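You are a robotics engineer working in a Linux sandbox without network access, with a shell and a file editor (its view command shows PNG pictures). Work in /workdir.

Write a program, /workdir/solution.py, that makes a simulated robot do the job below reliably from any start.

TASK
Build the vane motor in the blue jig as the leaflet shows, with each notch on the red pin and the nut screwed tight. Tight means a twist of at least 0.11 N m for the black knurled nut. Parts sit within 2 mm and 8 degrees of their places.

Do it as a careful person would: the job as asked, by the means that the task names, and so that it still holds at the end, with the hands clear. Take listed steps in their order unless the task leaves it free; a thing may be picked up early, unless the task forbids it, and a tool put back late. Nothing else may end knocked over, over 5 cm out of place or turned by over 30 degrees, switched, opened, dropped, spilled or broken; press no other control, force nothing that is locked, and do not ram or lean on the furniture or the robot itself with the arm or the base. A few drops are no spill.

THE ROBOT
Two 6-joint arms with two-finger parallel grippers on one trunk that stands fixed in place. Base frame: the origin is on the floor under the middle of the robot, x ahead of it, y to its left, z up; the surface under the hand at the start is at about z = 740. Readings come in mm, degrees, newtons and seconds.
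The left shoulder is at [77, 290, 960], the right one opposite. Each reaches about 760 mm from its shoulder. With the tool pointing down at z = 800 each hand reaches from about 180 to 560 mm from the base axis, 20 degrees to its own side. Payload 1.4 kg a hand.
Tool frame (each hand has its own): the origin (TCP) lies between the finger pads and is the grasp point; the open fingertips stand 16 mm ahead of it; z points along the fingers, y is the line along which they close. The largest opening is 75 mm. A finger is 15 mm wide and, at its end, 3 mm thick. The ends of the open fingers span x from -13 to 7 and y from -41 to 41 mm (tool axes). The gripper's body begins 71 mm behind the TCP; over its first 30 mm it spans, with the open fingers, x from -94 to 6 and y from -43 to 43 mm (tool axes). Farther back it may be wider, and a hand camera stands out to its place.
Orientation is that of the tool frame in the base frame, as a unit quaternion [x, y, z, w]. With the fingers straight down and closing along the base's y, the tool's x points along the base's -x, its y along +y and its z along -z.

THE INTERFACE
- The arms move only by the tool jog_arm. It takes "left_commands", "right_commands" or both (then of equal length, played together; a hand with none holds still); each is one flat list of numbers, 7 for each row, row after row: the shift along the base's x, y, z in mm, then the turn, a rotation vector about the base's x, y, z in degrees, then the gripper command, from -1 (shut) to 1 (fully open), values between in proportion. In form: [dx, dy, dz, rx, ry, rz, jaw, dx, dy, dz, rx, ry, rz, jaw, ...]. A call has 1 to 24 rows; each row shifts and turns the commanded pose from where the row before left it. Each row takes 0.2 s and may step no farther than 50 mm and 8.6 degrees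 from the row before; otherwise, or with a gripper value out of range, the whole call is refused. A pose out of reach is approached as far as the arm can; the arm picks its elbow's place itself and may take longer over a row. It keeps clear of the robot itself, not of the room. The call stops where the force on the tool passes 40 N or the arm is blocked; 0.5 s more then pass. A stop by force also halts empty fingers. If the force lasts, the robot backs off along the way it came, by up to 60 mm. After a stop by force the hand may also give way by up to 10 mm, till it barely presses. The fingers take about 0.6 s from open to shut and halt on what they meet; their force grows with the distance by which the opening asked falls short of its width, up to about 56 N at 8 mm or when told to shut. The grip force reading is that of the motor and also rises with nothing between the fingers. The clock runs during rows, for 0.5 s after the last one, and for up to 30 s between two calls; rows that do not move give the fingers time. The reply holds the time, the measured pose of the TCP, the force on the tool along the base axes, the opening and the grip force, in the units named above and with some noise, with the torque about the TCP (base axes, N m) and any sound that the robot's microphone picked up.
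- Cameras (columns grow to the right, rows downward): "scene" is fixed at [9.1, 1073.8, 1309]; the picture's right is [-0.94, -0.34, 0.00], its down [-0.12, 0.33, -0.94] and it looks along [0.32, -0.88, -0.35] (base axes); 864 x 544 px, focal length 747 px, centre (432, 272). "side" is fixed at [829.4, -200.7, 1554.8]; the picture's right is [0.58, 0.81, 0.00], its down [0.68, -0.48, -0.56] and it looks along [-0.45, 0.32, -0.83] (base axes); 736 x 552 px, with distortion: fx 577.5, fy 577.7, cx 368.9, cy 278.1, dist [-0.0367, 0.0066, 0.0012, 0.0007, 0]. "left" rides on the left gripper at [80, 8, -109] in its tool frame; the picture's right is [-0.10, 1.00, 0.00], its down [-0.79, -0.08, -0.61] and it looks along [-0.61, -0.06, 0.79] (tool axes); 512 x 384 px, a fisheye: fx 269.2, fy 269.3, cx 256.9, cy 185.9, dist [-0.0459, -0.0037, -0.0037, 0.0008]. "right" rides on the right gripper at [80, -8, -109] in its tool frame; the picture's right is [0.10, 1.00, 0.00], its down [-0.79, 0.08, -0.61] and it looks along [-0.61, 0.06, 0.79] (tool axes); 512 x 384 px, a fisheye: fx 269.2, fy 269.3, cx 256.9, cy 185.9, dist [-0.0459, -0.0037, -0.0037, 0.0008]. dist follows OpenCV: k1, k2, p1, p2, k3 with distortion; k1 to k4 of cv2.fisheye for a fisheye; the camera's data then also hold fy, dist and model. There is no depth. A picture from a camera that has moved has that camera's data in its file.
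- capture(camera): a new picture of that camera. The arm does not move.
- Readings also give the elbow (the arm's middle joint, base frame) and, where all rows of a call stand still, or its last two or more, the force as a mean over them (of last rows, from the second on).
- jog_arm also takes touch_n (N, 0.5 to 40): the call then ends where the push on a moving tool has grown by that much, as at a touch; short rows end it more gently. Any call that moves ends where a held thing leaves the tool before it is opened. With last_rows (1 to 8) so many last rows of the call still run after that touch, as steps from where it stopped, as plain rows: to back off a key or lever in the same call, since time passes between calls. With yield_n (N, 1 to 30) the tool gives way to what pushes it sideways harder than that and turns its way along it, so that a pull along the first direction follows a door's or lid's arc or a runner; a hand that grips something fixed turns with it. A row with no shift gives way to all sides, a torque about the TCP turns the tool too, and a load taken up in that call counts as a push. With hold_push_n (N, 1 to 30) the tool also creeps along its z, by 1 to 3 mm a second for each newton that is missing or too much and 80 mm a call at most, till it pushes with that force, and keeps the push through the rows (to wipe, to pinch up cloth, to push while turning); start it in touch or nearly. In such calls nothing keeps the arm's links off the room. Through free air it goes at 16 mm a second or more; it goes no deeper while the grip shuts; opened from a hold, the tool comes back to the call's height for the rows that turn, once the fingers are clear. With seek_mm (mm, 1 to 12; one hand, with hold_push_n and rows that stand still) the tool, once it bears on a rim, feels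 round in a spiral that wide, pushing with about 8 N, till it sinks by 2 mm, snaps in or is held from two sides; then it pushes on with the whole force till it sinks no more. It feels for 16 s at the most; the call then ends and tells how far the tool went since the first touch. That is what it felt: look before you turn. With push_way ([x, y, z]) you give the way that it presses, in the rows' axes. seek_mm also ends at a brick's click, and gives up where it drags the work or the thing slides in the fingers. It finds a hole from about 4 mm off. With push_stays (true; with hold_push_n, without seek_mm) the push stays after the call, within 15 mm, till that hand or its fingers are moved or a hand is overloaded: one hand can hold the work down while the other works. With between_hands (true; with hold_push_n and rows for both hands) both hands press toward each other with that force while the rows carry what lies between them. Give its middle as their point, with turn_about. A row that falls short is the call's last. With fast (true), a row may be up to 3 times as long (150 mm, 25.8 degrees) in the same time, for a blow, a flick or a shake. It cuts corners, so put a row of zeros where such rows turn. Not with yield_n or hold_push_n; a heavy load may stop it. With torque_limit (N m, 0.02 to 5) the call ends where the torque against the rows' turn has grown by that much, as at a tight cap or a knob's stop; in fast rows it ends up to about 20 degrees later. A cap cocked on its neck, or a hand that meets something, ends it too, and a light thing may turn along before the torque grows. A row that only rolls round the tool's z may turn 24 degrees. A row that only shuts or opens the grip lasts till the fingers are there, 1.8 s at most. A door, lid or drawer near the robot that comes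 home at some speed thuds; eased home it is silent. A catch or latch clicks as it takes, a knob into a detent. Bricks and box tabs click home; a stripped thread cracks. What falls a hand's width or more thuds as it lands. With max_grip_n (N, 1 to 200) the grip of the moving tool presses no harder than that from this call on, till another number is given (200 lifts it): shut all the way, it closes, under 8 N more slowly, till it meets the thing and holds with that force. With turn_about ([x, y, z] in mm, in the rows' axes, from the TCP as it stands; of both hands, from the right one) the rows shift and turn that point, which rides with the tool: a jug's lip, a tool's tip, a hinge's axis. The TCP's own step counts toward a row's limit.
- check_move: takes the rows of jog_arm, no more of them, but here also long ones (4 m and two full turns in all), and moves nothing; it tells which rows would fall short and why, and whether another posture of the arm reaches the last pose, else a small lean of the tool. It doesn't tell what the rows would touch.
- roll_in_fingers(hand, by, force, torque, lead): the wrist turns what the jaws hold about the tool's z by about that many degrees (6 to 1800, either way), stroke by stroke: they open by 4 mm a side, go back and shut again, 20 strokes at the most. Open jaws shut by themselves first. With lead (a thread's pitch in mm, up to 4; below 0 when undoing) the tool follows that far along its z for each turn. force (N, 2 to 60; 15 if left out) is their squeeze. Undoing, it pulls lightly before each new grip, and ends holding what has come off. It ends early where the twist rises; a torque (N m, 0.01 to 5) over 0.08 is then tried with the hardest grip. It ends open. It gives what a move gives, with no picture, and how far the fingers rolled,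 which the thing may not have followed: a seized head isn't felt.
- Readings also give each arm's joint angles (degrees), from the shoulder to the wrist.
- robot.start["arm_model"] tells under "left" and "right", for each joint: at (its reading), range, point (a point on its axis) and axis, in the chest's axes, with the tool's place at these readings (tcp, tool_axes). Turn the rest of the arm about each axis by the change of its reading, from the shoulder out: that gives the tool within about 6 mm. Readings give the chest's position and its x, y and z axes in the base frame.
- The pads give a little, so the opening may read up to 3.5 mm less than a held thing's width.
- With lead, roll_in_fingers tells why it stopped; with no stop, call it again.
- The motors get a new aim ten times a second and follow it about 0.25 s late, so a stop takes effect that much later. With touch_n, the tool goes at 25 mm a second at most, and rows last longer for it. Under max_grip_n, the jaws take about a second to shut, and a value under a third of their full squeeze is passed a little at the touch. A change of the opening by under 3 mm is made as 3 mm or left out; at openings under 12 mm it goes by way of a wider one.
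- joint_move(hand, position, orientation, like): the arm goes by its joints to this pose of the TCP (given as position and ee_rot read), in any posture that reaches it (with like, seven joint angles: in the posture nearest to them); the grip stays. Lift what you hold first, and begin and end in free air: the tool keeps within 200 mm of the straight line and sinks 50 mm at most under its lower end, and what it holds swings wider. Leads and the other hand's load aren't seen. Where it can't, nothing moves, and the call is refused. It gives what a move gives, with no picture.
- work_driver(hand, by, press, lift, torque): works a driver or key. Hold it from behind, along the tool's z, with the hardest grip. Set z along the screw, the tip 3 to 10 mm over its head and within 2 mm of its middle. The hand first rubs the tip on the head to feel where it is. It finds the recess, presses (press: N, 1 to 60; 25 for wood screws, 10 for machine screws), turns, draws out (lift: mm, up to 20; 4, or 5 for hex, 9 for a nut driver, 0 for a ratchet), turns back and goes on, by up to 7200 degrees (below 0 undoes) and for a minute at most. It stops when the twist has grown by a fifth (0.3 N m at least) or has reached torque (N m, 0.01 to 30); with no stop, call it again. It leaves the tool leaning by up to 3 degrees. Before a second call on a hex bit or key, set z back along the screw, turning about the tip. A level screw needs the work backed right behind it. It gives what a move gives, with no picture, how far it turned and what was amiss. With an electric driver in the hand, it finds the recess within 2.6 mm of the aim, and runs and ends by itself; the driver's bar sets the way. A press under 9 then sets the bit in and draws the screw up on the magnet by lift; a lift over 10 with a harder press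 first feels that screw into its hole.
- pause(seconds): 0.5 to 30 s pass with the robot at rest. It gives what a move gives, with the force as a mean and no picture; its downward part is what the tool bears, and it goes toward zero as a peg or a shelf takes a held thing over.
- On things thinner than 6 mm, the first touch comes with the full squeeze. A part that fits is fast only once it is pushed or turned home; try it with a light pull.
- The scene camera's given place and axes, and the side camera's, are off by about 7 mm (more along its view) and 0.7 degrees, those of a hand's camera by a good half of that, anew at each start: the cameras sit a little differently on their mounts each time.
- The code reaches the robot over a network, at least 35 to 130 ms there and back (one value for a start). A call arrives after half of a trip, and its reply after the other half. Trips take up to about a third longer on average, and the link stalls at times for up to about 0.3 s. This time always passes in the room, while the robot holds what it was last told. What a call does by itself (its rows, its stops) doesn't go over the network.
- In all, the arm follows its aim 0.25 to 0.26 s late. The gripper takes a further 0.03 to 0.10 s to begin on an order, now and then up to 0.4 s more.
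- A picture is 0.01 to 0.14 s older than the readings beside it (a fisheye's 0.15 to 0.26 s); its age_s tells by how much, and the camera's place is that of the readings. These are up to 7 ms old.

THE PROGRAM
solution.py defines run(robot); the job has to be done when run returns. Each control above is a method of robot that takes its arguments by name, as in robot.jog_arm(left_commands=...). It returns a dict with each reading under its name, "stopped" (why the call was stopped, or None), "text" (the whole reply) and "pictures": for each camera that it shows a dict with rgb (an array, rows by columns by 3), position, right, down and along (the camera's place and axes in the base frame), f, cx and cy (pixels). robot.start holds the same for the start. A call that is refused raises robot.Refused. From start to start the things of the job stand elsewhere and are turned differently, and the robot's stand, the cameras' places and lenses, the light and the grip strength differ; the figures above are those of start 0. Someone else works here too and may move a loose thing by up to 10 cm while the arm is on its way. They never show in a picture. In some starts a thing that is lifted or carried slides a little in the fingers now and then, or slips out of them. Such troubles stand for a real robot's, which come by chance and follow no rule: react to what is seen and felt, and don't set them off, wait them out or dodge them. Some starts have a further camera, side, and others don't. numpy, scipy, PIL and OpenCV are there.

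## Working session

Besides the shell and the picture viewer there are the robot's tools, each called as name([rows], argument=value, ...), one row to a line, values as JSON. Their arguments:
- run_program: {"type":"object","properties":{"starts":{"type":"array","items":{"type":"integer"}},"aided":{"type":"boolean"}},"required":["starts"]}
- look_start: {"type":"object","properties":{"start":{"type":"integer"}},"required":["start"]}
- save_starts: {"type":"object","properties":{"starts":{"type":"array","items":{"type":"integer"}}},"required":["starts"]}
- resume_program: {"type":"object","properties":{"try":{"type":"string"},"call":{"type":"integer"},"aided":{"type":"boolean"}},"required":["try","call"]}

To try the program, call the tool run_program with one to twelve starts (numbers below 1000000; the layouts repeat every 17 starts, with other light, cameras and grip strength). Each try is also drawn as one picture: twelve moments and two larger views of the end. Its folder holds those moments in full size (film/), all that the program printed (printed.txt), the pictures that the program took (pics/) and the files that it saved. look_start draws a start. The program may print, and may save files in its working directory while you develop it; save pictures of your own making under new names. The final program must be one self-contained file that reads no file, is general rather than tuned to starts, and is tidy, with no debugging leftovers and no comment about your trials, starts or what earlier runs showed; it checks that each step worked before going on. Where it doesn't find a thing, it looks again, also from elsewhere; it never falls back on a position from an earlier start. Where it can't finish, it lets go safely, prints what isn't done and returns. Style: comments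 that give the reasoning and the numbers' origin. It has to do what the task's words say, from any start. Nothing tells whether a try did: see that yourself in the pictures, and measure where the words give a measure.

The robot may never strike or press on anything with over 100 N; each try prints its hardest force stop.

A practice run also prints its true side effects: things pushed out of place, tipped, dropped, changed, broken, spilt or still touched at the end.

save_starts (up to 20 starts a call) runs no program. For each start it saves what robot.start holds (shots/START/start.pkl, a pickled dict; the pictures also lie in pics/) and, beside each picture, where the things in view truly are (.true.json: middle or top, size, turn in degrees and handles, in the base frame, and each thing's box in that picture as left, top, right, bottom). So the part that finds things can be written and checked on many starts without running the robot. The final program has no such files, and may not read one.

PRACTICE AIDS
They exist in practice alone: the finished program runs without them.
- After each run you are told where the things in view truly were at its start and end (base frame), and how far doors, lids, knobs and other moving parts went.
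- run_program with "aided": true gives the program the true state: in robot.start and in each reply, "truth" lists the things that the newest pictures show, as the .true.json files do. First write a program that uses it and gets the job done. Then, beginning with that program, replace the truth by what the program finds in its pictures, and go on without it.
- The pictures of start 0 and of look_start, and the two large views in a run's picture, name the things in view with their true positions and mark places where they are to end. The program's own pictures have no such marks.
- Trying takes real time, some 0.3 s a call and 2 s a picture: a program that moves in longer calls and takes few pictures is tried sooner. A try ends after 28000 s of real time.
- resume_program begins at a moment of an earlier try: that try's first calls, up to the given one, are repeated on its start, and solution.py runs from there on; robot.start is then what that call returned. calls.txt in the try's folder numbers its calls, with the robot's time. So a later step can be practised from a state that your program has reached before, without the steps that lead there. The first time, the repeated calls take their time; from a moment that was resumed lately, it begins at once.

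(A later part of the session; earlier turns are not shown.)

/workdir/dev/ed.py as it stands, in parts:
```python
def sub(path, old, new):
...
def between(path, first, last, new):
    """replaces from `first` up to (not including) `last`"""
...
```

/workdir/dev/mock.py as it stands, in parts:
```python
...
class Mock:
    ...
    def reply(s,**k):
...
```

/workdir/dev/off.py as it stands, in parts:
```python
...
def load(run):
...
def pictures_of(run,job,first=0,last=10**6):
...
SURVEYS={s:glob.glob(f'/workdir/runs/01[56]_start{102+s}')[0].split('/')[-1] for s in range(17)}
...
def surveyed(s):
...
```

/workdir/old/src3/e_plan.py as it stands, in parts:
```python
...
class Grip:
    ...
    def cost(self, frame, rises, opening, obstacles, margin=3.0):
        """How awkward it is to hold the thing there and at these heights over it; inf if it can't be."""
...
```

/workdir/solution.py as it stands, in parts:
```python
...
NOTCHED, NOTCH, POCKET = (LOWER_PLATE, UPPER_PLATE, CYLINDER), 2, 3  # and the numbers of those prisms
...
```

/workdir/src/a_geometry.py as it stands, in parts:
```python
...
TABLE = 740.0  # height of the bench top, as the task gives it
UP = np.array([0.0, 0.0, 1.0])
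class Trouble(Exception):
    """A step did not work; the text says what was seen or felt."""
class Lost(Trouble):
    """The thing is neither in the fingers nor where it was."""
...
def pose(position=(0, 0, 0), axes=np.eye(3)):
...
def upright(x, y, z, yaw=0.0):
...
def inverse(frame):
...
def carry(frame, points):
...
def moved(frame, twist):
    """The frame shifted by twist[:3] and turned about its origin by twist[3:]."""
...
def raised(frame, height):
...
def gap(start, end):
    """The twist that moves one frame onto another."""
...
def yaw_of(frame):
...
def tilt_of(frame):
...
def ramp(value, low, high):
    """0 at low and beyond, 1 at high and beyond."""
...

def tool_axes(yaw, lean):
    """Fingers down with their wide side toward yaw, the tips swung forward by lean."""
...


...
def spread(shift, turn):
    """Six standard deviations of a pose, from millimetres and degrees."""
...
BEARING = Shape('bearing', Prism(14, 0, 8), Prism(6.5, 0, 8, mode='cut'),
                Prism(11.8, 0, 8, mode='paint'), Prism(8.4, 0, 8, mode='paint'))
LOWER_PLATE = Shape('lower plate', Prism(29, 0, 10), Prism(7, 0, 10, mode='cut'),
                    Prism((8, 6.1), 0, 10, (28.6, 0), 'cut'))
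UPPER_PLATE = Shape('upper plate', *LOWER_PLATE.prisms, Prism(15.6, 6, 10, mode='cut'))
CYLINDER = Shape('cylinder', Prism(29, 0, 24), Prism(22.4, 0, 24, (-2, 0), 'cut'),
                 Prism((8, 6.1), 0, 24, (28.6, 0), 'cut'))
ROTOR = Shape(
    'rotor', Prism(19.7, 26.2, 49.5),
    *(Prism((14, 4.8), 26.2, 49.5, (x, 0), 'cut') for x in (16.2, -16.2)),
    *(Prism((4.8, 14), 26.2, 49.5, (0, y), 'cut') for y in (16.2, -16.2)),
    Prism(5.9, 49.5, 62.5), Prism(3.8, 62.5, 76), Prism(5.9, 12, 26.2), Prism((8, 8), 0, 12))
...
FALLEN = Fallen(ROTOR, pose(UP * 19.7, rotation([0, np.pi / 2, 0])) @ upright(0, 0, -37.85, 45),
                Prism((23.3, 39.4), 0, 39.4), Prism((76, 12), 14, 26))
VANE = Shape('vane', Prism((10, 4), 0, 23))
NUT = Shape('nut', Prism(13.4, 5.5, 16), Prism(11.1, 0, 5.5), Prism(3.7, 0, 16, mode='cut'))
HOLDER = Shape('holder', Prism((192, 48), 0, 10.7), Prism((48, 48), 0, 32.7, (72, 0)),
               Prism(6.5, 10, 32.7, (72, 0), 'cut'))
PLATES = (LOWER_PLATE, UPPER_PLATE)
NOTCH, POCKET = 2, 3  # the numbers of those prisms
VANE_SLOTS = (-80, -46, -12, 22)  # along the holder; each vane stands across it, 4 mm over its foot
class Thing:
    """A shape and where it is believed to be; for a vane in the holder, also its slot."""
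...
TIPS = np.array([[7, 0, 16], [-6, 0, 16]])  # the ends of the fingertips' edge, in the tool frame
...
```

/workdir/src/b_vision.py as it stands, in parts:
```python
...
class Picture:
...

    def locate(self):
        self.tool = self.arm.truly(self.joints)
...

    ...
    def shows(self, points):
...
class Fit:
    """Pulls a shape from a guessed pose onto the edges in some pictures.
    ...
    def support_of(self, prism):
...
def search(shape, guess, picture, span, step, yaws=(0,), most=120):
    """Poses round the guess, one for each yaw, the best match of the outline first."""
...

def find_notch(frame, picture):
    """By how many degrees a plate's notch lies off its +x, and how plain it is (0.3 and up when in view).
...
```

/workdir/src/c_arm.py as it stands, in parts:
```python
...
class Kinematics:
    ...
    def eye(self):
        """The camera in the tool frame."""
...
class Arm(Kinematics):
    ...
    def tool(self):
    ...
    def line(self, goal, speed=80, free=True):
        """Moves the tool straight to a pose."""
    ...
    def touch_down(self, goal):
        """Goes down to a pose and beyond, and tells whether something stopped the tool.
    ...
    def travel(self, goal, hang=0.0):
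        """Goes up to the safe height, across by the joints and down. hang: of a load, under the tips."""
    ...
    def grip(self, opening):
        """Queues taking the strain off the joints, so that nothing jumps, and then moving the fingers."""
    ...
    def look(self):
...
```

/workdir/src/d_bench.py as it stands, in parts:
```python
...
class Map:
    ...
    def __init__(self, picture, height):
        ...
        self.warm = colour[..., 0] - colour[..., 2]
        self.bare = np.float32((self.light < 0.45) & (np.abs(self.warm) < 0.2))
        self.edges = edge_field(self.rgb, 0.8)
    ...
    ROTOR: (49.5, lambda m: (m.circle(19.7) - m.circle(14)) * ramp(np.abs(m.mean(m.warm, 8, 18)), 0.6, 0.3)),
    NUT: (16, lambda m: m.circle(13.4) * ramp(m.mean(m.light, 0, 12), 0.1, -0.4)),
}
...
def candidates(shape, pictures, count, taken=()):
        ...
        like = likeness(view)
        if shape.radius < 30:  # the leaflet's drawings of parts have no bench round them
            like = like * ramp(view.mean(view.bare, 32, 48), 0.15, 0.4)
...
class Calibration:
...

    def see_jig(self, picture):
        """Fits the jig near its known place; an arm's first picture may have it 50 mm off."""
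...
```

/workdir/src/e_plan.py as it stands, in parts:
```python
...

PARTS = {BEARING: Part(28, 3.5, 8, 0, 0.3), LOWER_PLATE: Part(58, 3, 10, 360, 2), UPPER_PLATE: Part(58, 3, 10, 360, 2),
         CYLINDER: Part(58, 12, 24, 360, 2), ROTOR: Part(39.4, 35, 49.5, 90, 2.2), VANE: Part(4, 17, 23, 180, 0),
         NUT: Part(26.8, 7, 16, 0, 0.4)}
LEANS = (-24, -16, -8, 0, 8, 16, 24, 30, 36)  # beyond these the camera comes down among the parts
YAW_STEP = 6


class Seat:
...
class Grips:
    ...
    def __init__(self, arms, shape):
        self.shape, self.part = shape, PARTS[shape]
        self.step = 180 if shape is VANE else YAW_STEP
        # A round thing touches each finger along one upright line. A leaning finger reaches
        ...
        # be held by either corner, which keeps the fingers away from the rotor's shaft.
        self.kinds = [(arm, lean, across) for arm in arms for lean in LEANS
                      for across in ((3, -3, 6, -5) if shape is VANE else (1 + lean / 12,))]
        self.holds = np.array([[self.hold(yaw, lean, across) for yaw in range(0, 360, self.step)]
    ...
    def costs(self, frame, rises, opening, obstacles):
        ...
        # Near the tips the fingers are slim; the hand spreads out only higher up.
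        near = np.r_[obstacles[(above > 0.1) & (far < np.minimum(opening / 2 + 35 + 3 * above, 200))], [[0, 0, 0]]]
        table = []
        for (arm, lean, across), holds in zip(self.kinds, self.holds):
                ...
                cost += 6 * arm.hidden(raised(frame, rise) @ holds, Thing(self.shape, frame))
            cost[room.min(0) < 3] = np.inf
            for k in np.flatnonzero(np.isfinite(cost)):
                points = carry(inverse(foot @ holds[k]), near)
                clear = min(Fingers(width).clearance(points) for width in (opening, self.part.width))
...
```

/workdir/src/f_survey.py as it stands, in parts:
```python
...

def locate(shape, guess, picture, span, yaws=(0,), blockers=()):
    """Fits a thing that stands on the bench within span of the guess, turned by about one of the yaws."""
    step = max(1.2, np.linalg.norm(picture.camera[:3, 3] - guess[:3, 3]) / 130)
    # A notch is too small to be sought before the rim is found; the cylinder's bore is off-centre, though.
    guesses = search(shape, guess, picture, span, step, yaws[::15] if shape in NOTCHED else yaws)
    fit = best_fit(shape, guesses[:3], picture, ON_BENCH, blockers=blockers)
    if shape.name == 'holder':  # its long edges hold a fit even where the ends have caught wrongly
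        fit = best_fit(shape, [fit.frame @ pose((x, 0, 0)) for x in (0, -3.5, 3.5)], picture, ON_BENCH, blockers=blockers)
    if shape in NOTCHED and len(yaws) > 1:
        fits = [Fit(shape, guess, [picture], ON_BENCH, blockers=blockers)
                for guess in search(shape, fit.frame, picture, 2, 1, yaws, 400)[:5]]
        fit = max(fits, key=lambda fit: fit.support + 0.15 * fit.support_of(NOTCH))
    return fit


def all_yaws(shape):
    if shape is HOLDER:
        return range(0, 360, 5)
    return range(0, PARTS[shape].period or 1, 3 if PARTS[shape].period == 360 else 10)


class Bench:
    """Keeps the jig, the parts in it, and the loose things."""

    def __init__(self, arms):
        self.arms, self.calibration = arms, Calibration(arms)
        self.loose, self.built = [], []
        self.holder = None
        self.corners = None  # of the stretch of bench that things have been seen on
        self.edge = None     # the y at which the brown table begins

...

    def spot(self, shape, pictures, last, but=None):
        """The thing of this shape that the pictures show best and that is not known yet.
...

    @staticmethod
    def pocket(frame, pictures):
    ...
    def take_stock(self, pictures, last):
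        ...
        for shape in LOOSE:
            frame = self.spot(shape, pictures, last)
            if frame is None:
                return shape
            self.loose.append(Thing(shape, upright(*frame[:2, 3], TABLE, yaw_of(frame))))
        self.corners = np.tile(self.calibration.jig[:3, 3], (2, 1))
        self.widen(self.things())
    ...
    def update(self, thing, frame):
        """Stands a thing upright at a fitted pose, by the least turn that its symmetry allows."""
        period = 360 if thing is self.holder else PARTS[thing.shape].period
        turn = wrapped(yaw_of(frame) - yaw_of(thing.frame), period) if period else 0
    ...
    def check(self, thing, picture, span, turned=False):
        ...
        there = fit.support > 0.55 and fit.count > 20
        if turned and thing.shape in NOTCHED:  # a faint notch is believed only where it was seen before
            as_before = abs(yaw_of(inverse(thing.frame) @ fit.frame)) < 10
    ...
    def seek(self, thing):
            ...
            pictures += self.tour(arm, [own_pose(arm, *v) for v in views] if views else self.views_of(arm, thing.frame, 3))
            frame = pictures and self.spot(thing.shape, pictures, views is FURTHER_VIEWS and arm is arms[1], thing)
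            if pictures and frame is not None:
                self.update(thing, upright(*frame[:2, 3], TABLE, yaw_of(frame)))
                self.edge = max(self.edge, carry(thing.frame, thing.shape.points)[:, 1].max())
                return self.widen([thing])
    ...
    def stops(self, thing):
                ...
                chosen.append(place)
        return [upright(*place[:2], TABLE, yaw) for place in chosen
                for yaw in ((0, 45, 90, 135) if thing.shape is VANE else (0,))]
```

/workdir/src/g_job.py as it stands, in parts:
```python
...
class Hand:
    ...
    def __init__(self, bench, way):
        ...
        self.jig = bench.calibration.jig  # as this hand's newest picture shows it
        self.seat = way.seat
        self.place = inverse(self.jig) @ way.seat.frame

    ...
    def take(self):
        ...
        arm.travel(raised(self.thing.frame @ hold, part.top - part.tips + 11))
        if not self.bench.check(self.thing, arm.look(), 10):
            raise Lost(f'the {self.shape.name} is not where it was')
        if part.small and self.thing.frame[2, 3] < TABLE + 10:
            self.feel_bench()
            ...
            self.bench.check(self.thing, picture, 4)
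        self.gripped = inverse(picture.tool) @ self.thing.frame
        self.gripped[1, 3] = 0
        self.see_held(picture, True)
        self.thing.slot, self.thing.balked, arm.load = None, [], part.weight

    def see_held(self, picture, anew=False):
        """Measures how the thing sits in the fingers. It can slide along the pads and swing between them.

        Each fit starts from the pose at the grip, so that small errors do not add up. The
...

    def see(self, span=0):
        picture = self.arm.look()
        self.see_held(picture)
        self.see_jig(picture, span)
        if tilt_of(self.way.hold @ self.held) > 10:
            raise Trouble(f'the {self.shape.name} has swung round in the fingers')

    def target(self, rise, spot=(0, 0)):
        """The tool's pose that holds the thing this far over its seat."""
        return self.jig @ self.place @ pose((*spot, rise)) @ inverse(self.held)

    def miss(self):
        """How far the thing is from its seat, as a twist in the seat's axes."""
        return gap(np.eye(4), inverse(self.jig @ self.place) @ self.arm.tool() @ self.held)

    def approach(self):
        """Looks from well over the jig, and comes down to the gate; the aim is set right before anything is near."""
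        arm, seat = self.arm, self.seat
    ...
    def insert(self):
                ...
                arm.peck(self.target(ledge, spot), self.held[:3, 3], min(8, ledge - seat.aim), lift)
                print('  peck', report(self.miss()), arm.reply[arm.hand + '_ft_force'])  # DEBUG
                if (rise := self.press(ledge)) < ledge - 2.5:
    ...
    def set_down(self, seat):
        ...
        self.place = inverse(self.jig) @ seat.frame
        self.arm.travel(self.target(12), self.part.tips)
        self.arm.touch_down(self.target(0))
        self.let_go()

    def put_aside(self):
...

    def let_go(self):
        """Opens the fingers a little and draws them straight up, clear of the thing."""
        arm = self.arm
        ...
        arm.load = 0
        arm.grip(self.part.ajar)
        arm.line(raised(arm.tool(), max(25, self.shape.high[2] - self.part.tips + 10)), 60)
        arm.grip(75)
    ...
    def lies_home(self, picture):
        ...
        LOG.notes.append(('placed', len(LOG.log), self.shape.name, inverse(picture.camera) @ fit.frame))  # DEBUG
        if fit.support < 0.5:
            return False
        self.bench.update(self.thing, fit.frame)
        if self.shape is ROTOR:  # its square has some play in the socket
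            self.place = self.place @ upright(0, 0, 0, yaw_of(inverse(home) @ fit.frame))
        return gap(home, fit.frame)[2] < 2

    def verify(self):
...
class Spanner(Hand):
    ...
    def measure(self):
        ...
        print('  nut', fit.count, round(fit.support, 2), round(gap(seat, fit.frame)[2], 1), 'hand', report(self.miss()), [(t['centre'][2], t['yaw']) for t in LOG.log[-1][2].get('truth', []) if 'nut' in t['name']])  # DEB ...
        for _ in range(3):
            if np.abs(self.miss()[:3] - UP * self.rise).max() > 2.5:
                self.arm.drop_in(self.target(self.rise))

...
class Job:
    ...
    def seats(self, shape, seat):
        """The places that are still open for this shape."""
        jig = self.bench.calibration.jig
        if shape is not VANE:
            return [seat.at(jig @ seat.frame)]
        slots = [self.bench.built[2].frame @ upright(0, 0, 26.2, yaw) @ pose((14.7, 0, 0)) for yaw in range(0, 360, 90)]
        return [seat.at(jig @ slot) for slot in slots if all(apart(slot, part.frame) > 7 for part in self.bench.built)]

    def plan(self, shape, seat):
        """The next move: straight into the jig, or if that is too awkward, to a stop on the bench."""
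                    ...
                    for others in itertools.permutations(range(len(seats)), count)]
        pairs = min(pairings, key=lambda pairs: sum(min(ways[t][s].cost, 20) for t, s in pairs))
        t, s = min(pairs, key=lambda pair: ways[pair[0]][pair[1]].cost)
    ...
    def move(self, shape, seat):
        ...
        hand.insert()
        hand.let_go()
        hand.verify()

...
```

View /workdir/pics/f.png

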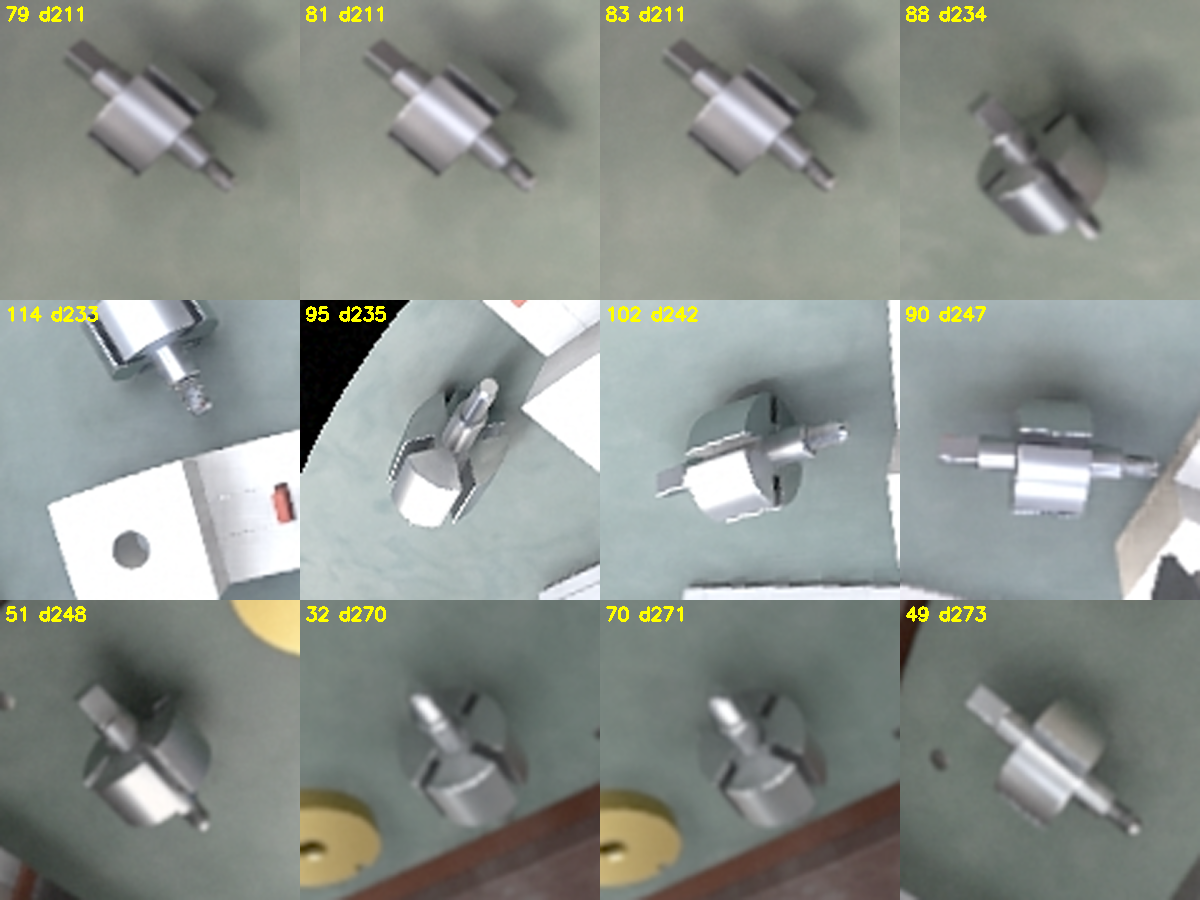

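```bash
cd /workdir; cat > /tmp/e1.py <<'E'
exec(open('/workdir/dev/ed.py').read())
# --- geometry
sub('a','''def tool_axes(yaw, lean):''','''def hoop(radius, height, angles=range(0, 360, 10)):
    """Points on a level circle round the z axis."""
    angles = np.radians(angles)
    return np.c_[radius * np.cos(angles), radius * np.sin(angles), np.full(len(angles), height)]


def tool_axes(yaw, lean):''')
sub('a',"NOTCH, POCKET = 2, 3  # the numbers of those prisms","NOTCH, POCKET, THREAD, SQUARE = 2, 3, 6, 8  # the numbers of those prisms in their shapes")
# --- vision
between('b','def find_notch',None,'''def to_notch(frame, picture, otherwise):
    """A plate's frame, turned to where the picture shows its notch, or else as the other frame is.

    The notch has too few edge samples for a fit, but over its 13 degrees the colour at the
    rim differs from that of the face just inside: by 0.3 and more, against 0.15 by chance.
    """
    angles = np.arange(-180, 180, 0.5)
    rings = [carry(frame, hoop(radius, 10, angles)) for radius in (22, 23, 25.7, 26.6, 27.5)]
    colours = np.log([picture.colours(points) + 10 for points in rings])
    change = np.linalg.norm(colours[2:] - colours[:2].mean(0), axis=2).mean(0)
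    change /= change + 0.3
    plain = 1.6 * (uniform_filter1d(change, 25, mode='wrap') - uniform_filter1d(change, 67, mode='wrap'))
    hidden = uniform_filter1d(1.0 * ~picture.shows(rings[-1]), 41, mode='wrap') > 0.01
    plain = uniform_filter1d(plain, 5, mode='wrap') * ~hidden
    print('   notch', angles[plain.argmax()], round(plain.max(), 2), 'before', round(yaw_of(inverse(frame) @ otherwise), 1))  # DEBUG
    return frame @ upright(0, 0, 0, angles[plain.argmax()] if plain.max() > 0.24 else yaw_of(inverse(frame) @ otherwise))


''')
# --- looks
sub('d','''    NUT: (16, lambda''','''    FALLEN: (22, lambda m: 1.5 * m.mean(np.linalg.norm(m.edges, axis=2), 0, 22)
             * ramp(np.abs(m.mean(m.warm, 0, 15)), 0.6, 0.3)),
    VANE: (23, lambda m: ramp(m.mean(m.red, 0, 4), 0.1, 0.5) * ramp(m.mean(m.red, 25, 35), 0.3, 0.1)),
    NUT: (16, lambda''')
sub('d','''        self.bare = np''','''        self.red = np.float32(self.rgb[..., 0] > 1.45 * self.rgb[..., 1])
        self.bare = np''')
sub('d',"        if shape.radius < 30:  # the leaflet's","        if shape.radius < 45:  # the leaflet's")
# --- plan
sub('e','''PARTS = {BEARING: Part(28, 3.5, 8, 0, 0.3), LOWER_PLATE: Part(58, 3, 10, 360, 2), UPPER_PLATE: Part(58, 3, 10, 360, 2),
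         CYLINDER: Part(58, 12, 24, 360, 2), ROTOR: Part(39.4, 35, 49.5, 90, 2.2), VANE: Part(4, 17, 23, 180, 0),
         NUT: Part(26.8, 7, 16, 0, 0.4)}
LEANS = (-24, -16, -8, 0, 8, 16, 24, 30, 36)  # beyond these the camera comes down among the parts
''','''PARTS = {BEARING: Part(28, 3.5, 8, 0, 0.3), LOWER_PLATE: Part(58, 3, 10, 360, 2), UPPER_PLATE: Part(58, 3, 10, 360, 2),
         CYLINDER: Part(58, 12, 24, 360, 2), ROTOR: Part(39.4, 35, 49.5, 90, 2.2), VANE: Part(4, 17, 23, 180, 0),
         NUT: Part(26.8, 7, 16, 0, 0.4), FALLEN: Part(39.4, 11, 39.4, 360, 2.2)}
LEANS = (-24, -16, -8, 0, 8, 16, 24, 30, 36)  # beyond these the camera comes down among the parts
# To stand a fallen rotor up the hand swings by 90 degrees, so it has to begin leaning far back.
FALLEN_LEANS = (-35, -16, 0, 16, 30)
''')
sub('e',"self.step = 180 if shape is VANE else YAW_STEP","self.step = 180 if shape in (VANE, FALLEN) else YAW_STEP")
sub('e',"for arm in arms for lean in LEANS\n","for arm in arms for lean in (FALLEN_LEANS if shape is FALLEN else LEANS)\n")
sub('e','''        near = np.r_[obstacles[(above > 0.1) & (far < np.minimum(opening / 2 + 35 + 3 * above, 200))], [[0, 0, 0]]]
''','''        near = (above > 0.1) & (far < np.minimum(opening / 2 + 35 + 3 * above, 200))
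        near = np.r_[obstacles[far < 200 if self.shape is FALLEN else near], [[0, 0, 0]]]
''')
sub('e','''            cost[room.min(0) < 3] = np.inf
''','''            cost[room.min(0) < 3] = np.inf
            cost[(foot @ holds @ HAND)[:, 2, 2:].min(1) < TABLE + 6] = np.inf  # HAND's first points are the tips
''')
E
python3 /tmp/e1.py; python3 - <<'E'
import numpy as np
HAND = np.array([[x, side * y, z, 1] for side in (1, -1) for x, y, z in (
    (7, 44, 16), (-6, 44, 16), (7, 56, -35), (-60, 56, -35), (10, 65, -50), (-98, 65, -50),
    (104, 18, -118), (95, 18, -97))]).T
print(HAND)
E
```

```text
[[   7   -6    7  -60   10  -98  104   95    7   -6    7  -60   10  -98
   104   95]
 [  44   44   56   56   65   65   18   18  -44  -44  -56  -56  -65  -65
   -18  -18]
 [  16   16  -35  -35  -50  -50 -118  -97   16   16  -35  -35  -50  -50
  -118  -97]
 [   1    1    1    1    1    1    1    1    1    1    1    1    1    1
     1    1]]
```

```bash
cd /workdir; cat > /tmp/e2.py <<'E'
exec(open('/workdir/dev/ed.py').read())
sub('e',"cost[(foot @ holds @ HAND)[:, 2, 2:].min(1) < TABLE + 6] = np.inf  # HAND's first points are the tips","cost[(foot @ holds @ HAND[:, HAND[2] < 0])[:, 2].min(1) < TABLE + 6] = np.inf  # all but the tips")
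between('f','def locate(','class Bench','''def locate(shape, guess, picture, span, yaws=(0,), blockers=()):
    """Fits a thing that stands on the bench within span of the guess, turned by about one of the yaws."""
    def fits(guesses):
        return [Fit(shape, frame, [picture], ON_BENCH, blockers=blockers) for frame in guesses]

    step = max(1.2, np.linalg.norm(picture.camera[:3, 3] - guess[:3, 3]) / 130)
    # A notch is too small to be sought before the rim is found; the cylinder's bore is off-centre, though.
    fit = max(fits(search(shape, guess, picture, span, step, yaws[::15] if shape is CYLINDER else yaws)[:3]),
              key=lambda fit: fit.support)
    if shape.name == 'holder':  # its long edges hold a fit even where the ends have caught wrongly
        return max(fits(fit.frame @ pose((x, 0, 0)) for x in (0, -3.5, 3.5)), key=lambda fit: fit.support)
    if shape is CYLINDER and len(yaws) > 1:
        return max(fits(search(shape, fit.frame, picture, 2, 1, yaws, 400)[:5]),
                   key=lambda fit: fit.support + 0.15 * fit.support_of(NOTCH))
    if shape is FALLEN:  # only its ends tell which way round it lies; where they don't, the guess stands
        for f in fits(fit.frame @ upright(0, 0, 0, yaw) for yaw in (0, 180)): print('   ends', round(yaw_of(f.frame)), round(f.support, 2), round(f.support_of(THREAD), 2), round(f.support_of(SQUARE), 2))  # DEBUG
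        return max(fits(fit.frame @ upright(0, 0, 0, yaw) for yaw in (0, 180)),
                   key=lambda fit: fit.support + fit.support_of(THREAD) + fit.support_of(SQUARE)
                   + 0.08 * fit.frame[:3, 0] @ guess[:3, 0])
    if shape in PLATES:
        fit.frame = to_notch(fit.frame, picture, guess)
    return fit


def all_yaws(shape):
    period, step = {HOLDER: (360, 5), CYLINDER: (360, 3), ROTOR: (90, 10), FALLEN: (180, 10), VANE: (180, 10)}.get(shape, (1, 1))
    return range(0, period, step)


''')
between('f','    def spot(','    @staticmethod','''    def spot(self, sought, pictures, last, but=None):
        """The thing of this shape that the pictures show best and that is not known yet.

        A thing in plain view has a merit over 0.7, a chance likeness seldom over 0.5. A weak
        match is taken only when these are the last pictures.
        """
        least, best = 0.2 if last else 0.55, None
        others = [thing for thing in self.things(but) if thing.slot is None]
        # The rotor stands on a foot of 8 mm, and topples at a touch.
        for shape in (ROTOR, FALLEN) if sought in (ROTOR, FALLEN) else (sought,):
            for score, place in candidates(shape, pictures, 3, others):
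                fits = [locate(shape, place, picture, 20 if shape in (HOLDER, FALLEN) else 6, all_yaws(shape), others)
                        for picture in best_views(Thing(shape, place), pictures, 3 if shape is FALLEN else 2)]
                supports = [fit.support for fit in fits]
                merit = score + np.mean(supports) - 0.5
                if shape is BEARING:  # from afar its rings blur into one another, but nothing else has their colours
                    merit = score + max(score, *supports) - 0.5
                elif shape is FALLEN:  # its look is common, so only the fits count
                    merit = 3 * (np.median(supports) - 0.42)
                elif shape in PLATES:
                    merit += (1 if shape is UPPER_PLATE else -1) * (self.pocket(fits[0].frame, pictures) - 0.5)
                print('   ', 'fallen' * (shape is FALLEN), shape.name, place[:2, 3], round(score, 2), [(round(f.support, 2), round(yaw_of(f.frame))) for f in fits], round(merit, 2))  # DEBUG
                if merit > least:
                    fit = max(fits, key=lambda fit: fit.support)
                    frame = fit.frame if fit.support > 0.6 else place
                    least, best = merit, Thing(shape, upright(*frame[:2, 3], TABLE, yaw_of(frame)))
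        return best

''')
sub('f','''            frame = self.spot(shape, pictures, last)
            if frame is None:
                return shape
            self.loose.append(Thing(shape, upright(*frame[:2, 3], TABLE, yaw_of(frame))))
''','''            thing = self.spot(shape, pictures, last)
            if thing is None:
                return shape
            self.loose.append(thing)
''')
sub('f','''        period = 360 if thing is self.holder''','''        if thing.shape is FALLEN and tilt_of(frame) > 45:
            thing.shape, frame = ROTOR, frame @ FALLEN.posture
        period = 360 if thing is self.holder''')
sub('f',"        if turned and thing.shape in NOTCHED:  #","        if turned and thing.shape is CYLINDER:  #")
sub('f','''            frame = pictures and self.spot(thing.shape, pictures, views is FURTHER_VIEWS and arm is arms[1], thing)
            if pictures and frame is not None:
                self.update(thing, upright(*frame[:2, 3], TABLE, yaw_of(frame)))
''','''            found = pictures and self.spot(thing.shape, pictures, views is FURTHER_VIEWS and arm is arms[1], thing)
            if found:
                thing.shape = found.shape
                self.update(thing, found.frame)
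''')
sub('f','''        return [upright(*place[:2], TABLE, yaw) for place in chosen
                for yaw in ((0, 45, 90, 135) if thing.shape is VANE else (0,))]
''','''        return [upright(*place[:2], TABLE, yaw) for place in chosen
                for yaw in ((0, 45, 90, 135) if thing.shape in (VANE, FALLEN) else (0,))]
''')
# --- job
sub('g','''        self.seat = way.seat
''','''        self.seat, self.touched = way.seat, False
''')
sub('g','''        if not self.bench.check(self.thing, arm.look(), 10):
            raise Lost(f'the {self.shape.name} is not where it was')
''','''        before = self.thing.frame
        if not self.bench.check(self.thing, arm.look(), 10):
            raise Lost(f'the {self.shape.name} is not where it was')
        if abs(yaw_of(inverse(before) @ self.thing.frame)) > 20:
            raise Trouble(f'the {self.shape.name} is turned otherwise than it seemed from above')
''')
sub('g','''        self.gripped = inverse(picture.tool) @ self.thing.frame
        self.gripped[1, 3] = 0
        self.see_held(picture, True)
''','''        self.gripped = inverse(picture.tool) @ self.thing.frame
        self.gripped[1, 3] = 0
        self.see_held(picture, [(pose(SIGHT[:, 0] * x), 0.05) for x in (-3, -1.5, 1.5, 3)], 0)
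        if self.shape in PLATES:
            frame = picture.tool @ self.held
            self.held = inverse(picture.tool) @ to_notch(frame, picture, frame)
        self.gripped = self.held
''')
between('g','    def see_held(','    def see_jig(','''    def see_held(self, picture, changes, strictness):
        """Measures how the thing sits in the fingers: as at the grip, or after one of the changes.

        The smaller the thing, the less one picture tells about its distance, so there each fit
        keeps to its guess. A change has to earn its handicap in support, and each millimetre
        by which a guess needs correcting counts against it by the strictness.
        """
        if not self.holding():
            raise Lost(f'the {self.shape.name} is not in the fingers')
        doubt, axes = spread([1.2, 0.5, self.part.width / 100], [1, 1.5, 1.5]), picture.tool[:3, :3] @ SIGHT
        self.held, least = self.gripped, 0.42
        for change, handicap in [(np.eye(4), 0), *changes] * (self.shape is not VANE):  # a vane hardly shows
            guess = picture.tool @ change @ self.gripped
            fit = Fit(self.shape, guess, [picture], doubt, axes)
            merit = fit.support - handicap - strictness * abs(gap(guess, fit.frame)[:3] @ axes[:, 0])
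            if handicap == 0 or merit > least: print('   held', fit.count, round(fit.support, 2), report(gap(self.gripped, inverse(picture.tool) @ fit.frame)), 'total', report(gap(inverse(self.way.hold), inverse(picture.tool) @ fit.frame)), 'anew' * (handicap > 0), round(merit, 2))  # DEBUG
            if merit > least:
                self.held, least = inverse(picture.tool) @ fit.frame, merit
            if handicap == 0 and merit > 0.75:
                break
        LOG.notes.append(('held', len(LOG.log), self.shape.name, inverse(picture.camera) @ picture.tool @ self.held, inverse(picture.camera) @ picture.tool @ self.gripped))  # DEBUG

''')
between('g','    def see(self','    def miss(','''    def see(self, span=0):
        """The thing may slide toward the fingertips, and once it has met something, swing between the pads."""
        picture, middle = self.arm.look(), pose(TIPS.mean(0))
        slides = [(pose(UP * slide), 0.05) for slide in (2, 4, 6)]
        swings = [(moved(middle, np.radians([0, 0, 0, 0, swing, 0])) @ inverse(middle), 0.1)
                  for swing in (-20, -12, -6, 6, 12, 20) if self.touched]
        self.see_held(picture, slides + swings, 0.2)
        self.see_jig(picture, span)
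        drift = self.way.hold @ self.held
        if tilt_of(drift) > 10 or (self.part.period and abs(yaw_of(drift)) > 15):
            raise Trouble(f'the {self.shape.name} sits askew in the fingers')

    def target(self, rise, spot=(0, 0)):
        """The tool's pose that holds the thing this far over its seat."""
        return self.jig @ raised(self.place, rise) @ pose((*spot, 0)) @ inverse(self.held)

''')
sub('g','''                print('  peck', report''','''                self.touched = True
                print('  peck', report''')
sub('g','''        self.arm.travel(self.target(12), self.part.tips)
        self.arm.touch_down(self.target(0))
        self.let_go()
''','''        self.arm.travel(self.target(12), 35)  # of all things the rotor hangs lowest
        self.arm.touch_down(self.target(0))
        print('  set down', report(gap(self.jig @ self.place, self.arm.tool() @ self.held)), self.arm.reply[self.arm.hand + '_ft_force'], np.degrees(self.arm.joints).round())  # DEBUG
        self.let_go(self.part.wide)
''')
sub('g','''    def let_go(self):
        """Opens the fingers a little and draws them straight up, clear of the thing."""''','''    def let_go(self, opening):
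        """Opens the fingers and draws them straight up, clear of the thing."""''')
sub('g',"        arm.grip(self.part.ajar)\n        arm.line(raised(arm.tool(), max","        arm.grip(opening)\n        arm.line(raised(arm.tool(), max")
sub('g',"        hand.let_go()\n","        hand.let_go(hand.part.ajar)\n")
sub('g','''        if fit.support < 0.5:
            return False
''','''        if fit.support < 0.5:
            return False
        if self.shape is NUT:  # the bearing has much its outline; only the nut is a third as bright as the plate
            top, plate = (picture.colours(carry(fit.frame, hoop(*circle)))[:, 0] for circle in ((9, 16), (24, -11)))
            if np.median(top) > 0.42 * np.percentile(plate, 75):
                return False
''')
sub('g','''        jig = self.bench.calibration.jig
        if shape is not VANE:
''','''        jig = self.bench.calibration.jig
        if shape is FALLEN:  # it is first stood up on the bench, and taken anew from there
            rotor = next(thing for thing in self.bench.loose if thing.shape is FALLEN)
            return [Seat(stop @ upright(0, 0, 0, yaw) @ inverse(FALLEN.posture))
                    for stop in self.bench.stops(rotor) for yaw in (0, 180)]
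        if shape is not VANE:
''')
sub('g',"sum(min(ways[t][s].cost, 20) for t, s in pairs))","sum(min(ways[t][s].cost, 20 + putting[s].min(), 40) for t, s in pairs))")
sub('g','''        for _ in range(3):
            way = self.plan(shape, seat)
''','''        if shape is ROTOR and any(thing.shape is FALLEN for thing in self.bench.loose):
            shape = FALLEN
        for _ in range(3):
            way = self.plan(shape, seat)
''')
E
python3 /tmp/e2.py; python3 build.py; grep -n "'held'\|anew\|   held" dev/*.py | cut -c1-140 | head
```

```text
dev/slides.py:7:        H=re.findall(r'   held (\d+) (\S+) \[([^\]]*)\] total \[[^\]]*\] ?(anew)?',b)
dev/t18.py:5:for n in [n for n in notes if n[0]=='held' and 127<n[1]<=175][:3]:
dev/t25.py:6:    c=min(k for k in pics if k>=c); p=pics[c]; N=[n for n in notes if n[1]==c and n[0] in('held','jig')]; items=[]
dev/t25.py:8:        if n[0]=='held': items.append((h.shape,p.camera@n[4 if h.shape is VANE else 3]))
dev/x2.py:11:    print('held',report(gap(inverse(way.grip.hold),h.held)))
```

```bash
cd /workdir; cat > /tmp/e3.py <<'E'
exec(open('/workdir/dev/ed.py').read())
sub('g',"self.held, least = self.gripped, 0.42","self.held, least = self.gripped, 0")
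sub('g',"            if merit > least:\n                self.held","            if merit > least and fit.support > 0.5:\n                self.held")
sub('g',"if handicap == 0 or merit > least: print","if handicap == 0 or merit > least and fit.support > 0.5: print")
E
python3 /tmp/e3.py; cat > dev/t49.py <<'E'
exec(open('/workdir/dev/off.py').read())
class R: pass
import builtins
_p=print
def print(*a,**k):
    if a[0]!='   ends' and a[0]!='   notch': _p(*a,**k)
if sys.argv[1]=='f':
  D={run:pickle.load(open(f'/tmp/lying_{run}.pkl','rb')) for run in ('030_start182','026_start137','029_start174')}
  for run,(job,pics,x,t) in D.items():
    b=job.bench; P=list(pics.values()); print('####',run,x,list(pics))
    b.loose=[o for o in b.loose if o.shape.name!='rotor']
    near=[p for p in P if np.linalg.norm(p.camera[:3,3]-x)<300 and p.shows(x[None])[0]][-3:]
    for S in (near,P[:16]):
        t0=time.time(); th=b.spot(ROTOR,S,False); print('  ->',th and (th.shape is FALLEN,th.frame[:2,3]-x[:2]),round(time.time()-t0))
else:
  for s in range(int(sys.argv[1]),17,2):
    job=surveyed(s); b=job.bench; log,notes,pics=pictures_of(SURVEYS[s],job); x=[o for o in b.loose if o.shape is ROTOR][0].frame[:3,3]
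    b.loose=[o for o in b.loose if o.shape.name not in('rotor','nut','vane')]
    print('####',s,x); t0=time.time(); th=b.spot(ROTOR,list(pics.values()),False); print('  ->',th and (th.shape is FALLEN,th.frame[:2,3]-x[:2]),round(time.time()-t0))
E
export OMP_NUM_THREADS=1; python3 dev/t49.py f 2>&1 | cut -c1-150; (python3 dev/t49.py 0 > /tmp/a0.txt 2>&1 & python3 dev/t49.py 1 > /tmp/a1.txt 2>&1; wait); cat /tmp/a0.txt /tmp/a1.txt | awk '/####/{printf "\n%s:",$2} /fallen/{printf " F%s",$NF} /^ +rotor/{printf " R%s",$NF} /->/{printf " %s",$0} /Error/{print}'
```

```text
#### 030_start182 [ 425.92 -207.56  760.  ] [76, 79, 81, 83, 86, 88, 90, 93, 95, 97, 99, 102, 104, 106, 108, 111, 113, 115, 117, 120, 122, 124, 126, 1
     rotor [440.5 -12.5] 0.36 [(np.float64(0.36), 57), (np.float64(0.31), 58)] 0.2
     rotor [ 356.5 -102.5] 0.33 [(np.float64(0.3), 78), (np.float64(0.26), 72)] 0.1
     rotor [ 397. -179.] 0.3 [(np.float64(0.47), 18), (np.float64(0.35), 61)] 0.21
    fallen rotor [ 440.5 -213.5] 1.15 [(np.float64(0.51), 39), (np.float64(0.79), -135), (np.float64(0.47), 46)] 0.26
    fallen rotor [385. -92.] 1.07 [(np.float64(0.34), -50), (np.float64(0.26), 11), (np.float64(0.55), 149)] -0.25
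    fallen rotor [500.5  -5. ] 1.03 [(np.float64(0.5), 30), (np.float64(0.37), 158), (np.float64(0.43), -39)] 0.02
  -> None 5
     rotor [530.5  -2. ] 0.33 [(np.float64(0.18), 84), (np.float64(0.37), 36)] 0.11
     rotor [584.5   8.5] 0.31 [(np.float64(0.23), 53), (np.float64(0.3), 18)] 0.08
     rotor [599.5 155.5] 0.29 [(np.float64(0.24), -1), (np.float64(0.49), 27)] 0.15
    fallen rotor [ 439. -212.] 1.23 [(np.float64(0.56), 47), (np.float64(0.65), 47), (np.float64(0.79), 46)] 0.69
    fallen rotor [ 241. -341.] 1.15 [(np.float64(0.46), 18), (np.float64(0.51), 96), (np.float64(0.53), 89)] 0.27
    fallen rotor [500.5  -5. ] 1.1 [(np.float64(0.48), 97), (np.float64(0.34), -12), (np.float64(0.32), -13)] -0.23
  -> (True, array([ 9.8 , -0.57])) 8
#### 026_start137 [559.4  -90.57 760.  ] [88, 90, 92, 95, 98, 100, 102, 104, 108, 110, 112, 114, 118, 120, 122, 124, 128, 130, 132, 134, 137, 139, 141
     rotor [386.5  67. ] 0.49 [(np.float64(0.43), 28), (np.float64(0.26), 42)] 0.34
     rotor [ 427. -164.] 0.36 [(np.float64(0.32), 46), (np.float64(0.0), 0)] 0.02
     rotor [464.5 157. ] 0.34 [(np.float64(0.36), 49), (np.float64(0.42), 35)] 0.23
    fallen rotor [548.5 -84.5] 1.16 [(np.float64(0.76), 107), (np.float64(0.8), 108), (np.float64(0.64), 34)] 1.03
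    fallen rotor [488.5 160. ] 1.07 [(np.float64(0.41), 19), (np.float64(0.57), -80), (np.float64(0.59), -3)] 0.44
    fallen rotor [ 445.  -159.5] 1.04 [(np.float64(0.39), 56), (np.float64(0.0), 0), (np.float64(0.35), 49)] -0.22
  -> (True, array([ 4.8 , -2.36])) 5
     rotor [475.  299.5] 0.25 [(np.float64(0.41), 40), (np.float64(0.52), 8)] 0.22
     rotor [205.  200.5] 0.23 [(np.float64(0.34), -6), (np.float64(0.36), 0)] 0.08
     rotor [278.5 262. ] 0.23 [(np.float64(0.46), 71), (np.float64(0.39), 36)] 0.16
    fallen rotor [557.5 -86. ] 1.25 [(np.float64(0.76), 107), (np.float64(0.68), 108), (np.float64(0.76), 106)] 1.01
    fallen rotor [653.5 202. ] 1.15 [(np.float64(0.58), 90), (np.float64(0.6), 51), (np.float64(0.63), 53)] 0.53
    fallen rotor [649.   74.5] 1.12 [(np.float64(0.44), -141), (np.float64(0.49), 40), (np.float64(0.46), -79)] 0.11
  -> (True, array([ 1.08, -1.49])) 9
#### 029_start174 [234.59 203.57 760.  ] [15, 17, 20, 22, 24, 26, 28, 30, 32, 34, 36, 38, 41, 43, 45, 47, 49, 51, 53, 55, 58, 60, 62, 64, 66, 68, 70, 
     rotor [373.  -39.5] 0.4 [(np.float64(0.24), 34), (np.float64(0.4), 10)] 0.22
     rotor [271. -14.] 0.37 [(np.float64(0.35), 56), (np.float64(0.41), 58)] 0.25
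     rotor [397. -11.] 0.3 [(np.float64(0.25), 48), (np.float64(0.34), 1)] 0.1
    fallen rotor [230.5 205. ] 1.13 [(np.float64(0.8), -97), (np.float64(0.84), -98), (np.float64(0.65), -95)] 1.15
    fallen rotor [365.5 -11. ] 1.09 [(np.float64(0.45), 174), (np.float64(0.37), 77), (np.float64(0.64), 84)] 0.1
    fallen rotor [479.5 182.5] 0.92 [(np.float64(0.43), 101), (np.float64(0.42), 56), (np.float64(0.55), 41)] 0.03
  -> (True, array([-3.35,  1.09])) 4
     rotor [187.   35.5] 0.41 [(np.float64(0.28), 70), (np.float64(0.44), 19)] 0.28
     rotor [259.    2.5] 0.27 [(np.float64(0.22), 81), (np.float64(0.26), 83)] 0.01
     rotor [232. 184.] 0.27 [(np.float64(0.39), 24), (np.float64(0.21), 11)] 0.06
    fallen rotor [364.  -27.5] 1.18 [(np.float64(0.51), 22), (np.float64(0.33), 79), (np.float64(0.44), 76)] 0.06
    fallen rotor [230.5 209.5] 1.16 [(np.float64(0.81), 83), (np.float64(0.74), 83), (np.float64(0.73), 83)] 0.96
    fallen rotor [479.5 176.5] 1.11 [(np.float64(0.47), 0), (np.float64(0.31), -16), (np.float64(0.29), -49)] -0.32
  -> (True, array([-3.71,  1.15])) 7

0: R0.99 R0.41 R0.17 F-0.16 F0.13 F0.12   -> (False, array([-0.02,  0.23])) 9
2: R1.18 R0.16 R0.12 F0.26 F-0.05 F-0.08   -> (False, array([-0.1, -0.1])) 9
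4: R1.0 R0.02 R0.15 F-0.02 F-0.15 F0.16   -> (False, array([0.03, 0.02])) 9
6: R0.96 R0.21 R0.23 F0.39 F0.3 F0.34   -> (False, array([ 0.25, -0.05])) 8
8: R1.06 R0.17 R0.16 F-0.03 F0.24 F-0.07   -> (False, array([-0.08,  0.16])) 8
10: R0.92 R0.03 R0.1 F0.21 F-0.01 F0.41   -> (False, array([-0.73,  0.18])) 9
12: R1.05 R0.3 R0.17 F0.04 F0.19 F0.41   -> (False, array([-0.34, -0.  ])) 8
14: R1.04 R0.19 R0.1 F0.05 F0.21 F0.11   -> (False, array([ 0.02, -0.03])) 9
16: R1.25 R0.14 R0.24 F0.46 F0.28 F0.37   -> (False, array([0.14, 0.24])) 8
1: R0.86 R0.38 R0.0 F0.37 F0.18 F-0.07   -> (False, array([0.98, 0.15])) 9
3: R1.0 R-0.03 R-0.01 F0.58 F0.18 F0.26   -> (False, array([-0.08,  0.31])) 9
5: R1.13 R-0.02 R-0.0 F-0.12 F-0.09 F-0.36   -> (False, array([0.4 , 0.28])) 8
7: R1.06 R0.12 R0.01 F0.08 F0.34 F-0.25   -> (False, array([-0.04,  0.02])) 8
9: R1.17 R-0.04 R-0.02 F0.26 F0.19 F-0.02   -> (False, array([0.09, 0.15])) 8
11: R1.2 R0.12 R0.2 F0.25 F0.2 F0.24   -> (False, array([ 0.1 , -0.01])) 9
13: R0.84 R0.2 R0.15 F0.11 F0.11 F-0.01   -> (False, array([0.48, 0.05])) 9
15: R0.98 R-0.01 R0.11 F0.0 F0.22 F-0.09   -> (False, array([0.1 , 0.11])) 9
```

```bash
cd /workdir; cat > /tmp/e4.py <<'E'
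exec(open('/workdir/dev/ed.py').read())
between('f','    def spot(','    @staticmethod','''    def spot(self, sought, pictures, last, but=None):
        """The thing of this shape that the pictures show best and that is not known yet.

        A thing in plain view has a merit over 0.7, a chance likeness seldom over 0.5. A weak
        match is taken only when these are the last pictures.
        """
        least, best = 0.2 if last else 0.55, None
        others = [thing for thing in self.things(but) if thing.slot is None]
        # The rotor stands on a foot of 8 mm, and topples at a touch.
        for shape in (ROTOR, FALLEN) if sought in (ROTOR, FALLEN) else (sought,):
            for score, place in candidates(shape, pictures, 3, others):
                merit, frame = self.judge(shape, score, place, pictures, others)
                if merit > least:
                    least, best = merit, Thing(shape, upright(*frame[:2, 3], TABLE, yaw_of(frame)))
            if least > 0.75:
                break
        return best

    def judge(self, shape, score, place, pictures, others):
        """The merit and the fitted pose of a place that has this score for looking like the shape."""
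        views = best_views(Thing(shape, place), pictures, 3)
        fits = [locate(shape, place, view, 20 if shape in (HOLDER, FALLEN) else 6, all_yaws(shape), others)
                for view in views[:2]]
        best, supports = max(fits, key=lambda fit: fit.support), [fit.support for fit in fits]
        merit = score + np.mean(supports) - 0.5
        if shape is BEARING:  # from afar its rings blur into one another, but nothing else has their colours
            merit = score + max(score, *supports) - 0.5
        elif shape is FALLEN:  # its look is common, so the same pose has to fit from three sides
            merit = 3 * np.median([locate(shape, best.frame, view, 6, (0,), others).support - 0.42 for view in views])
        elif shape in PLATES:
            merit += (1 if shape is UPPER_PLATE else -1) * (self.pocket(fits[0].frame, pictures) - 0.5)
        print('   ', 'fallen' * (shape is FALLEN), shape.name, place[:2, 3], round(score, 2), [(round(float(f.support), 2), round(yaw_of(f.frame))) for f in fits], round(merit, 2))  # DEBUG
        return merit, best.frame if best.support > 0.6 else place

''')
E
python3 /tmp/e4.py; sed -i 's/^    b.loose=\[o for o in b.loose if o.shape.name not in/    LOOKS[ROTOR]=(49.5,lambda m:0*m.warm); b.loose=[o for o in b.loose if o.shape.name not in/' dev/t49.py
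export OMP_NUM_THREADS=1; python3 dev/t49.py f 2>&1 | grep -v '^ *rotor' | cut -c1-150; (python3 dev/t49.py 0 > /tmp/a0.txt 2>&1 & python3 dev/t49.py 1 > /tmp/a1.txt 2>&1; wait); cat /tmp/a0.txt /tmp/a1.txt | awk '/####/{printf "\n%s:",$2} /fallen/{printf " F%s",$NF} /^ +rotor/{printf " R%s",$NF} /->/{printf " %s",$0} /Error/{print}'
```

```text
#### 030_start182 [ 425.92 -207.56  760.  ] [76, 79, 81, 83, 86, 88, 90, 93, 95, 97, 99, 102, 104, 106, 108, 111, 113, 115, 117, 120, 122, 124, 126, 1
    fallen rotor [ 440.5 -213.5] 1.15 [(0.51, 39), (0.79, -135)] 1.06
    fallen rotor [385. -92.] 1.07 [(0.34, -50), (0.26, 11)] -0.2
    fallen rotor [500.5  -5. ] 1.03 [(0.5, 30), (0.37, 158)] -0.1
  -> (True, array([10.39, -1.88])) 6
    fallen rotor [ 439. -212.] 1.23 [(0.56, 47), (0.65, 47)] 1.08
    fallen rotor [ 241. -341.] 1.15 [(0.46, 18), (0.51, 96)] 0.16
    fallen rotor [500.5  -5. ] 1.1 [(0.48, 97), (0.34, -12)] -0.19
  -> (True, array([14.29, -4.37])) 9
#### 026_start137 [559.4  -90.57 760.  ] [88, 90, 92, 95, 98, 100, 102, 104, 108, 110, 112, 114, 118, 120, 122, 124, 128, 130, 132, 134, 137, 139, 141
    fallen rotor [548.5 -84.5] 1.16 [(0.76, 107), (0.8, 108)] 1.17
    fallen rotor [488.5 160. ] 1.07 [(0.41, 19), (0.57, -80)] 0.24
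    fallen rotor [ 445.  -159.5] 1.04 [(0.39, 56), (0.0, 0)] -0.62
  -> (True, array([ 4.8 , -2.36])) 6
    fallen rotor [557.5 -86. ] 1.25 [(0.76, 107), (0.68, 108)] 0.95
    fallen rotor [653.5 202. ] 1.15 [(0.58, 90), (0.6, 51)] 0.53
    fallen rotor [649.   74.5] 1.12 [(0.44, -141), (0.49, 40)] 0.27
  -> (True, array([ 1.08, -1.49])) 10
#### 029_start174 [234.59 203.57 760.  ] [15, 17, 20, 22, 24, 26, 28, 30, 32, 34, 36, 38, 41, 43, 45, 47, 49, 51, 53, 55, 58, 60, 62, 64, 66, 68, 70, 
    fallen rotor [230.5 205. ] 1.13 [(0.8, -97), (0.84, -98)] 1.13
    fallen rotor [365.5 -11. ] 1.09 [(0.45, 174), (0.37, 77)] 0.14
    fallen rotor [479.5 182.5] 0.92 [(0.43, 101), (0.42, 56)] 0.09
  -> (True, array([-3.35,  1.09])) 5
    fallen rotor [364.  -27.5] 1.18 [(0.51, 22), (0.33, 79)] 0.01
    fallen rotor [230.5 209.5] 1.16 [(0.81, 83), (0.74, 83)] 0.97
    fallen rotor [479.5 176.5] 1.11 [(0.47, 0), (0.31, -16)] -0.18
  -> (True, array([-3.71,  1.15])) 8

0: F-0.07 F0.08 F0.06   -> None 9
2: F0.03 F-0.17 F-0.43   -> None 7
4: F0.03 F-0.31 F0.38   -> None 7
6: F0.11 F0.2 F0.28   -> None 8
8: F-0.56 F-0.1 F0.18   -> None 7
10: F0.36 F-0.14 F0.04   -> None 8
12: F0.17 F0.16 F0.39   -> None 8
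14: F-0.04 F0.29 F-0.1   -> None 8
16: F0.19 F-0.05 F0.27   -> None 8
1: F0.24 F0.17 F-0.26   -> None 9
3: F-0.19 F-0.04 F0.18   -> None 8
5: F-0.22 F-0.06 F-0.35   -> None 7
7: F-0.07 F0.27 F-0.31   -> None 7
9: F-0.23 F-0.07 F-0.23   -> None 8
11: F-0.1 F0.24 F-0.0   -> None 9
13: F0.13 F0.06 F-0.27   -> None 9
15: F-0.04 F0.14 F0.03   -> None 8
```

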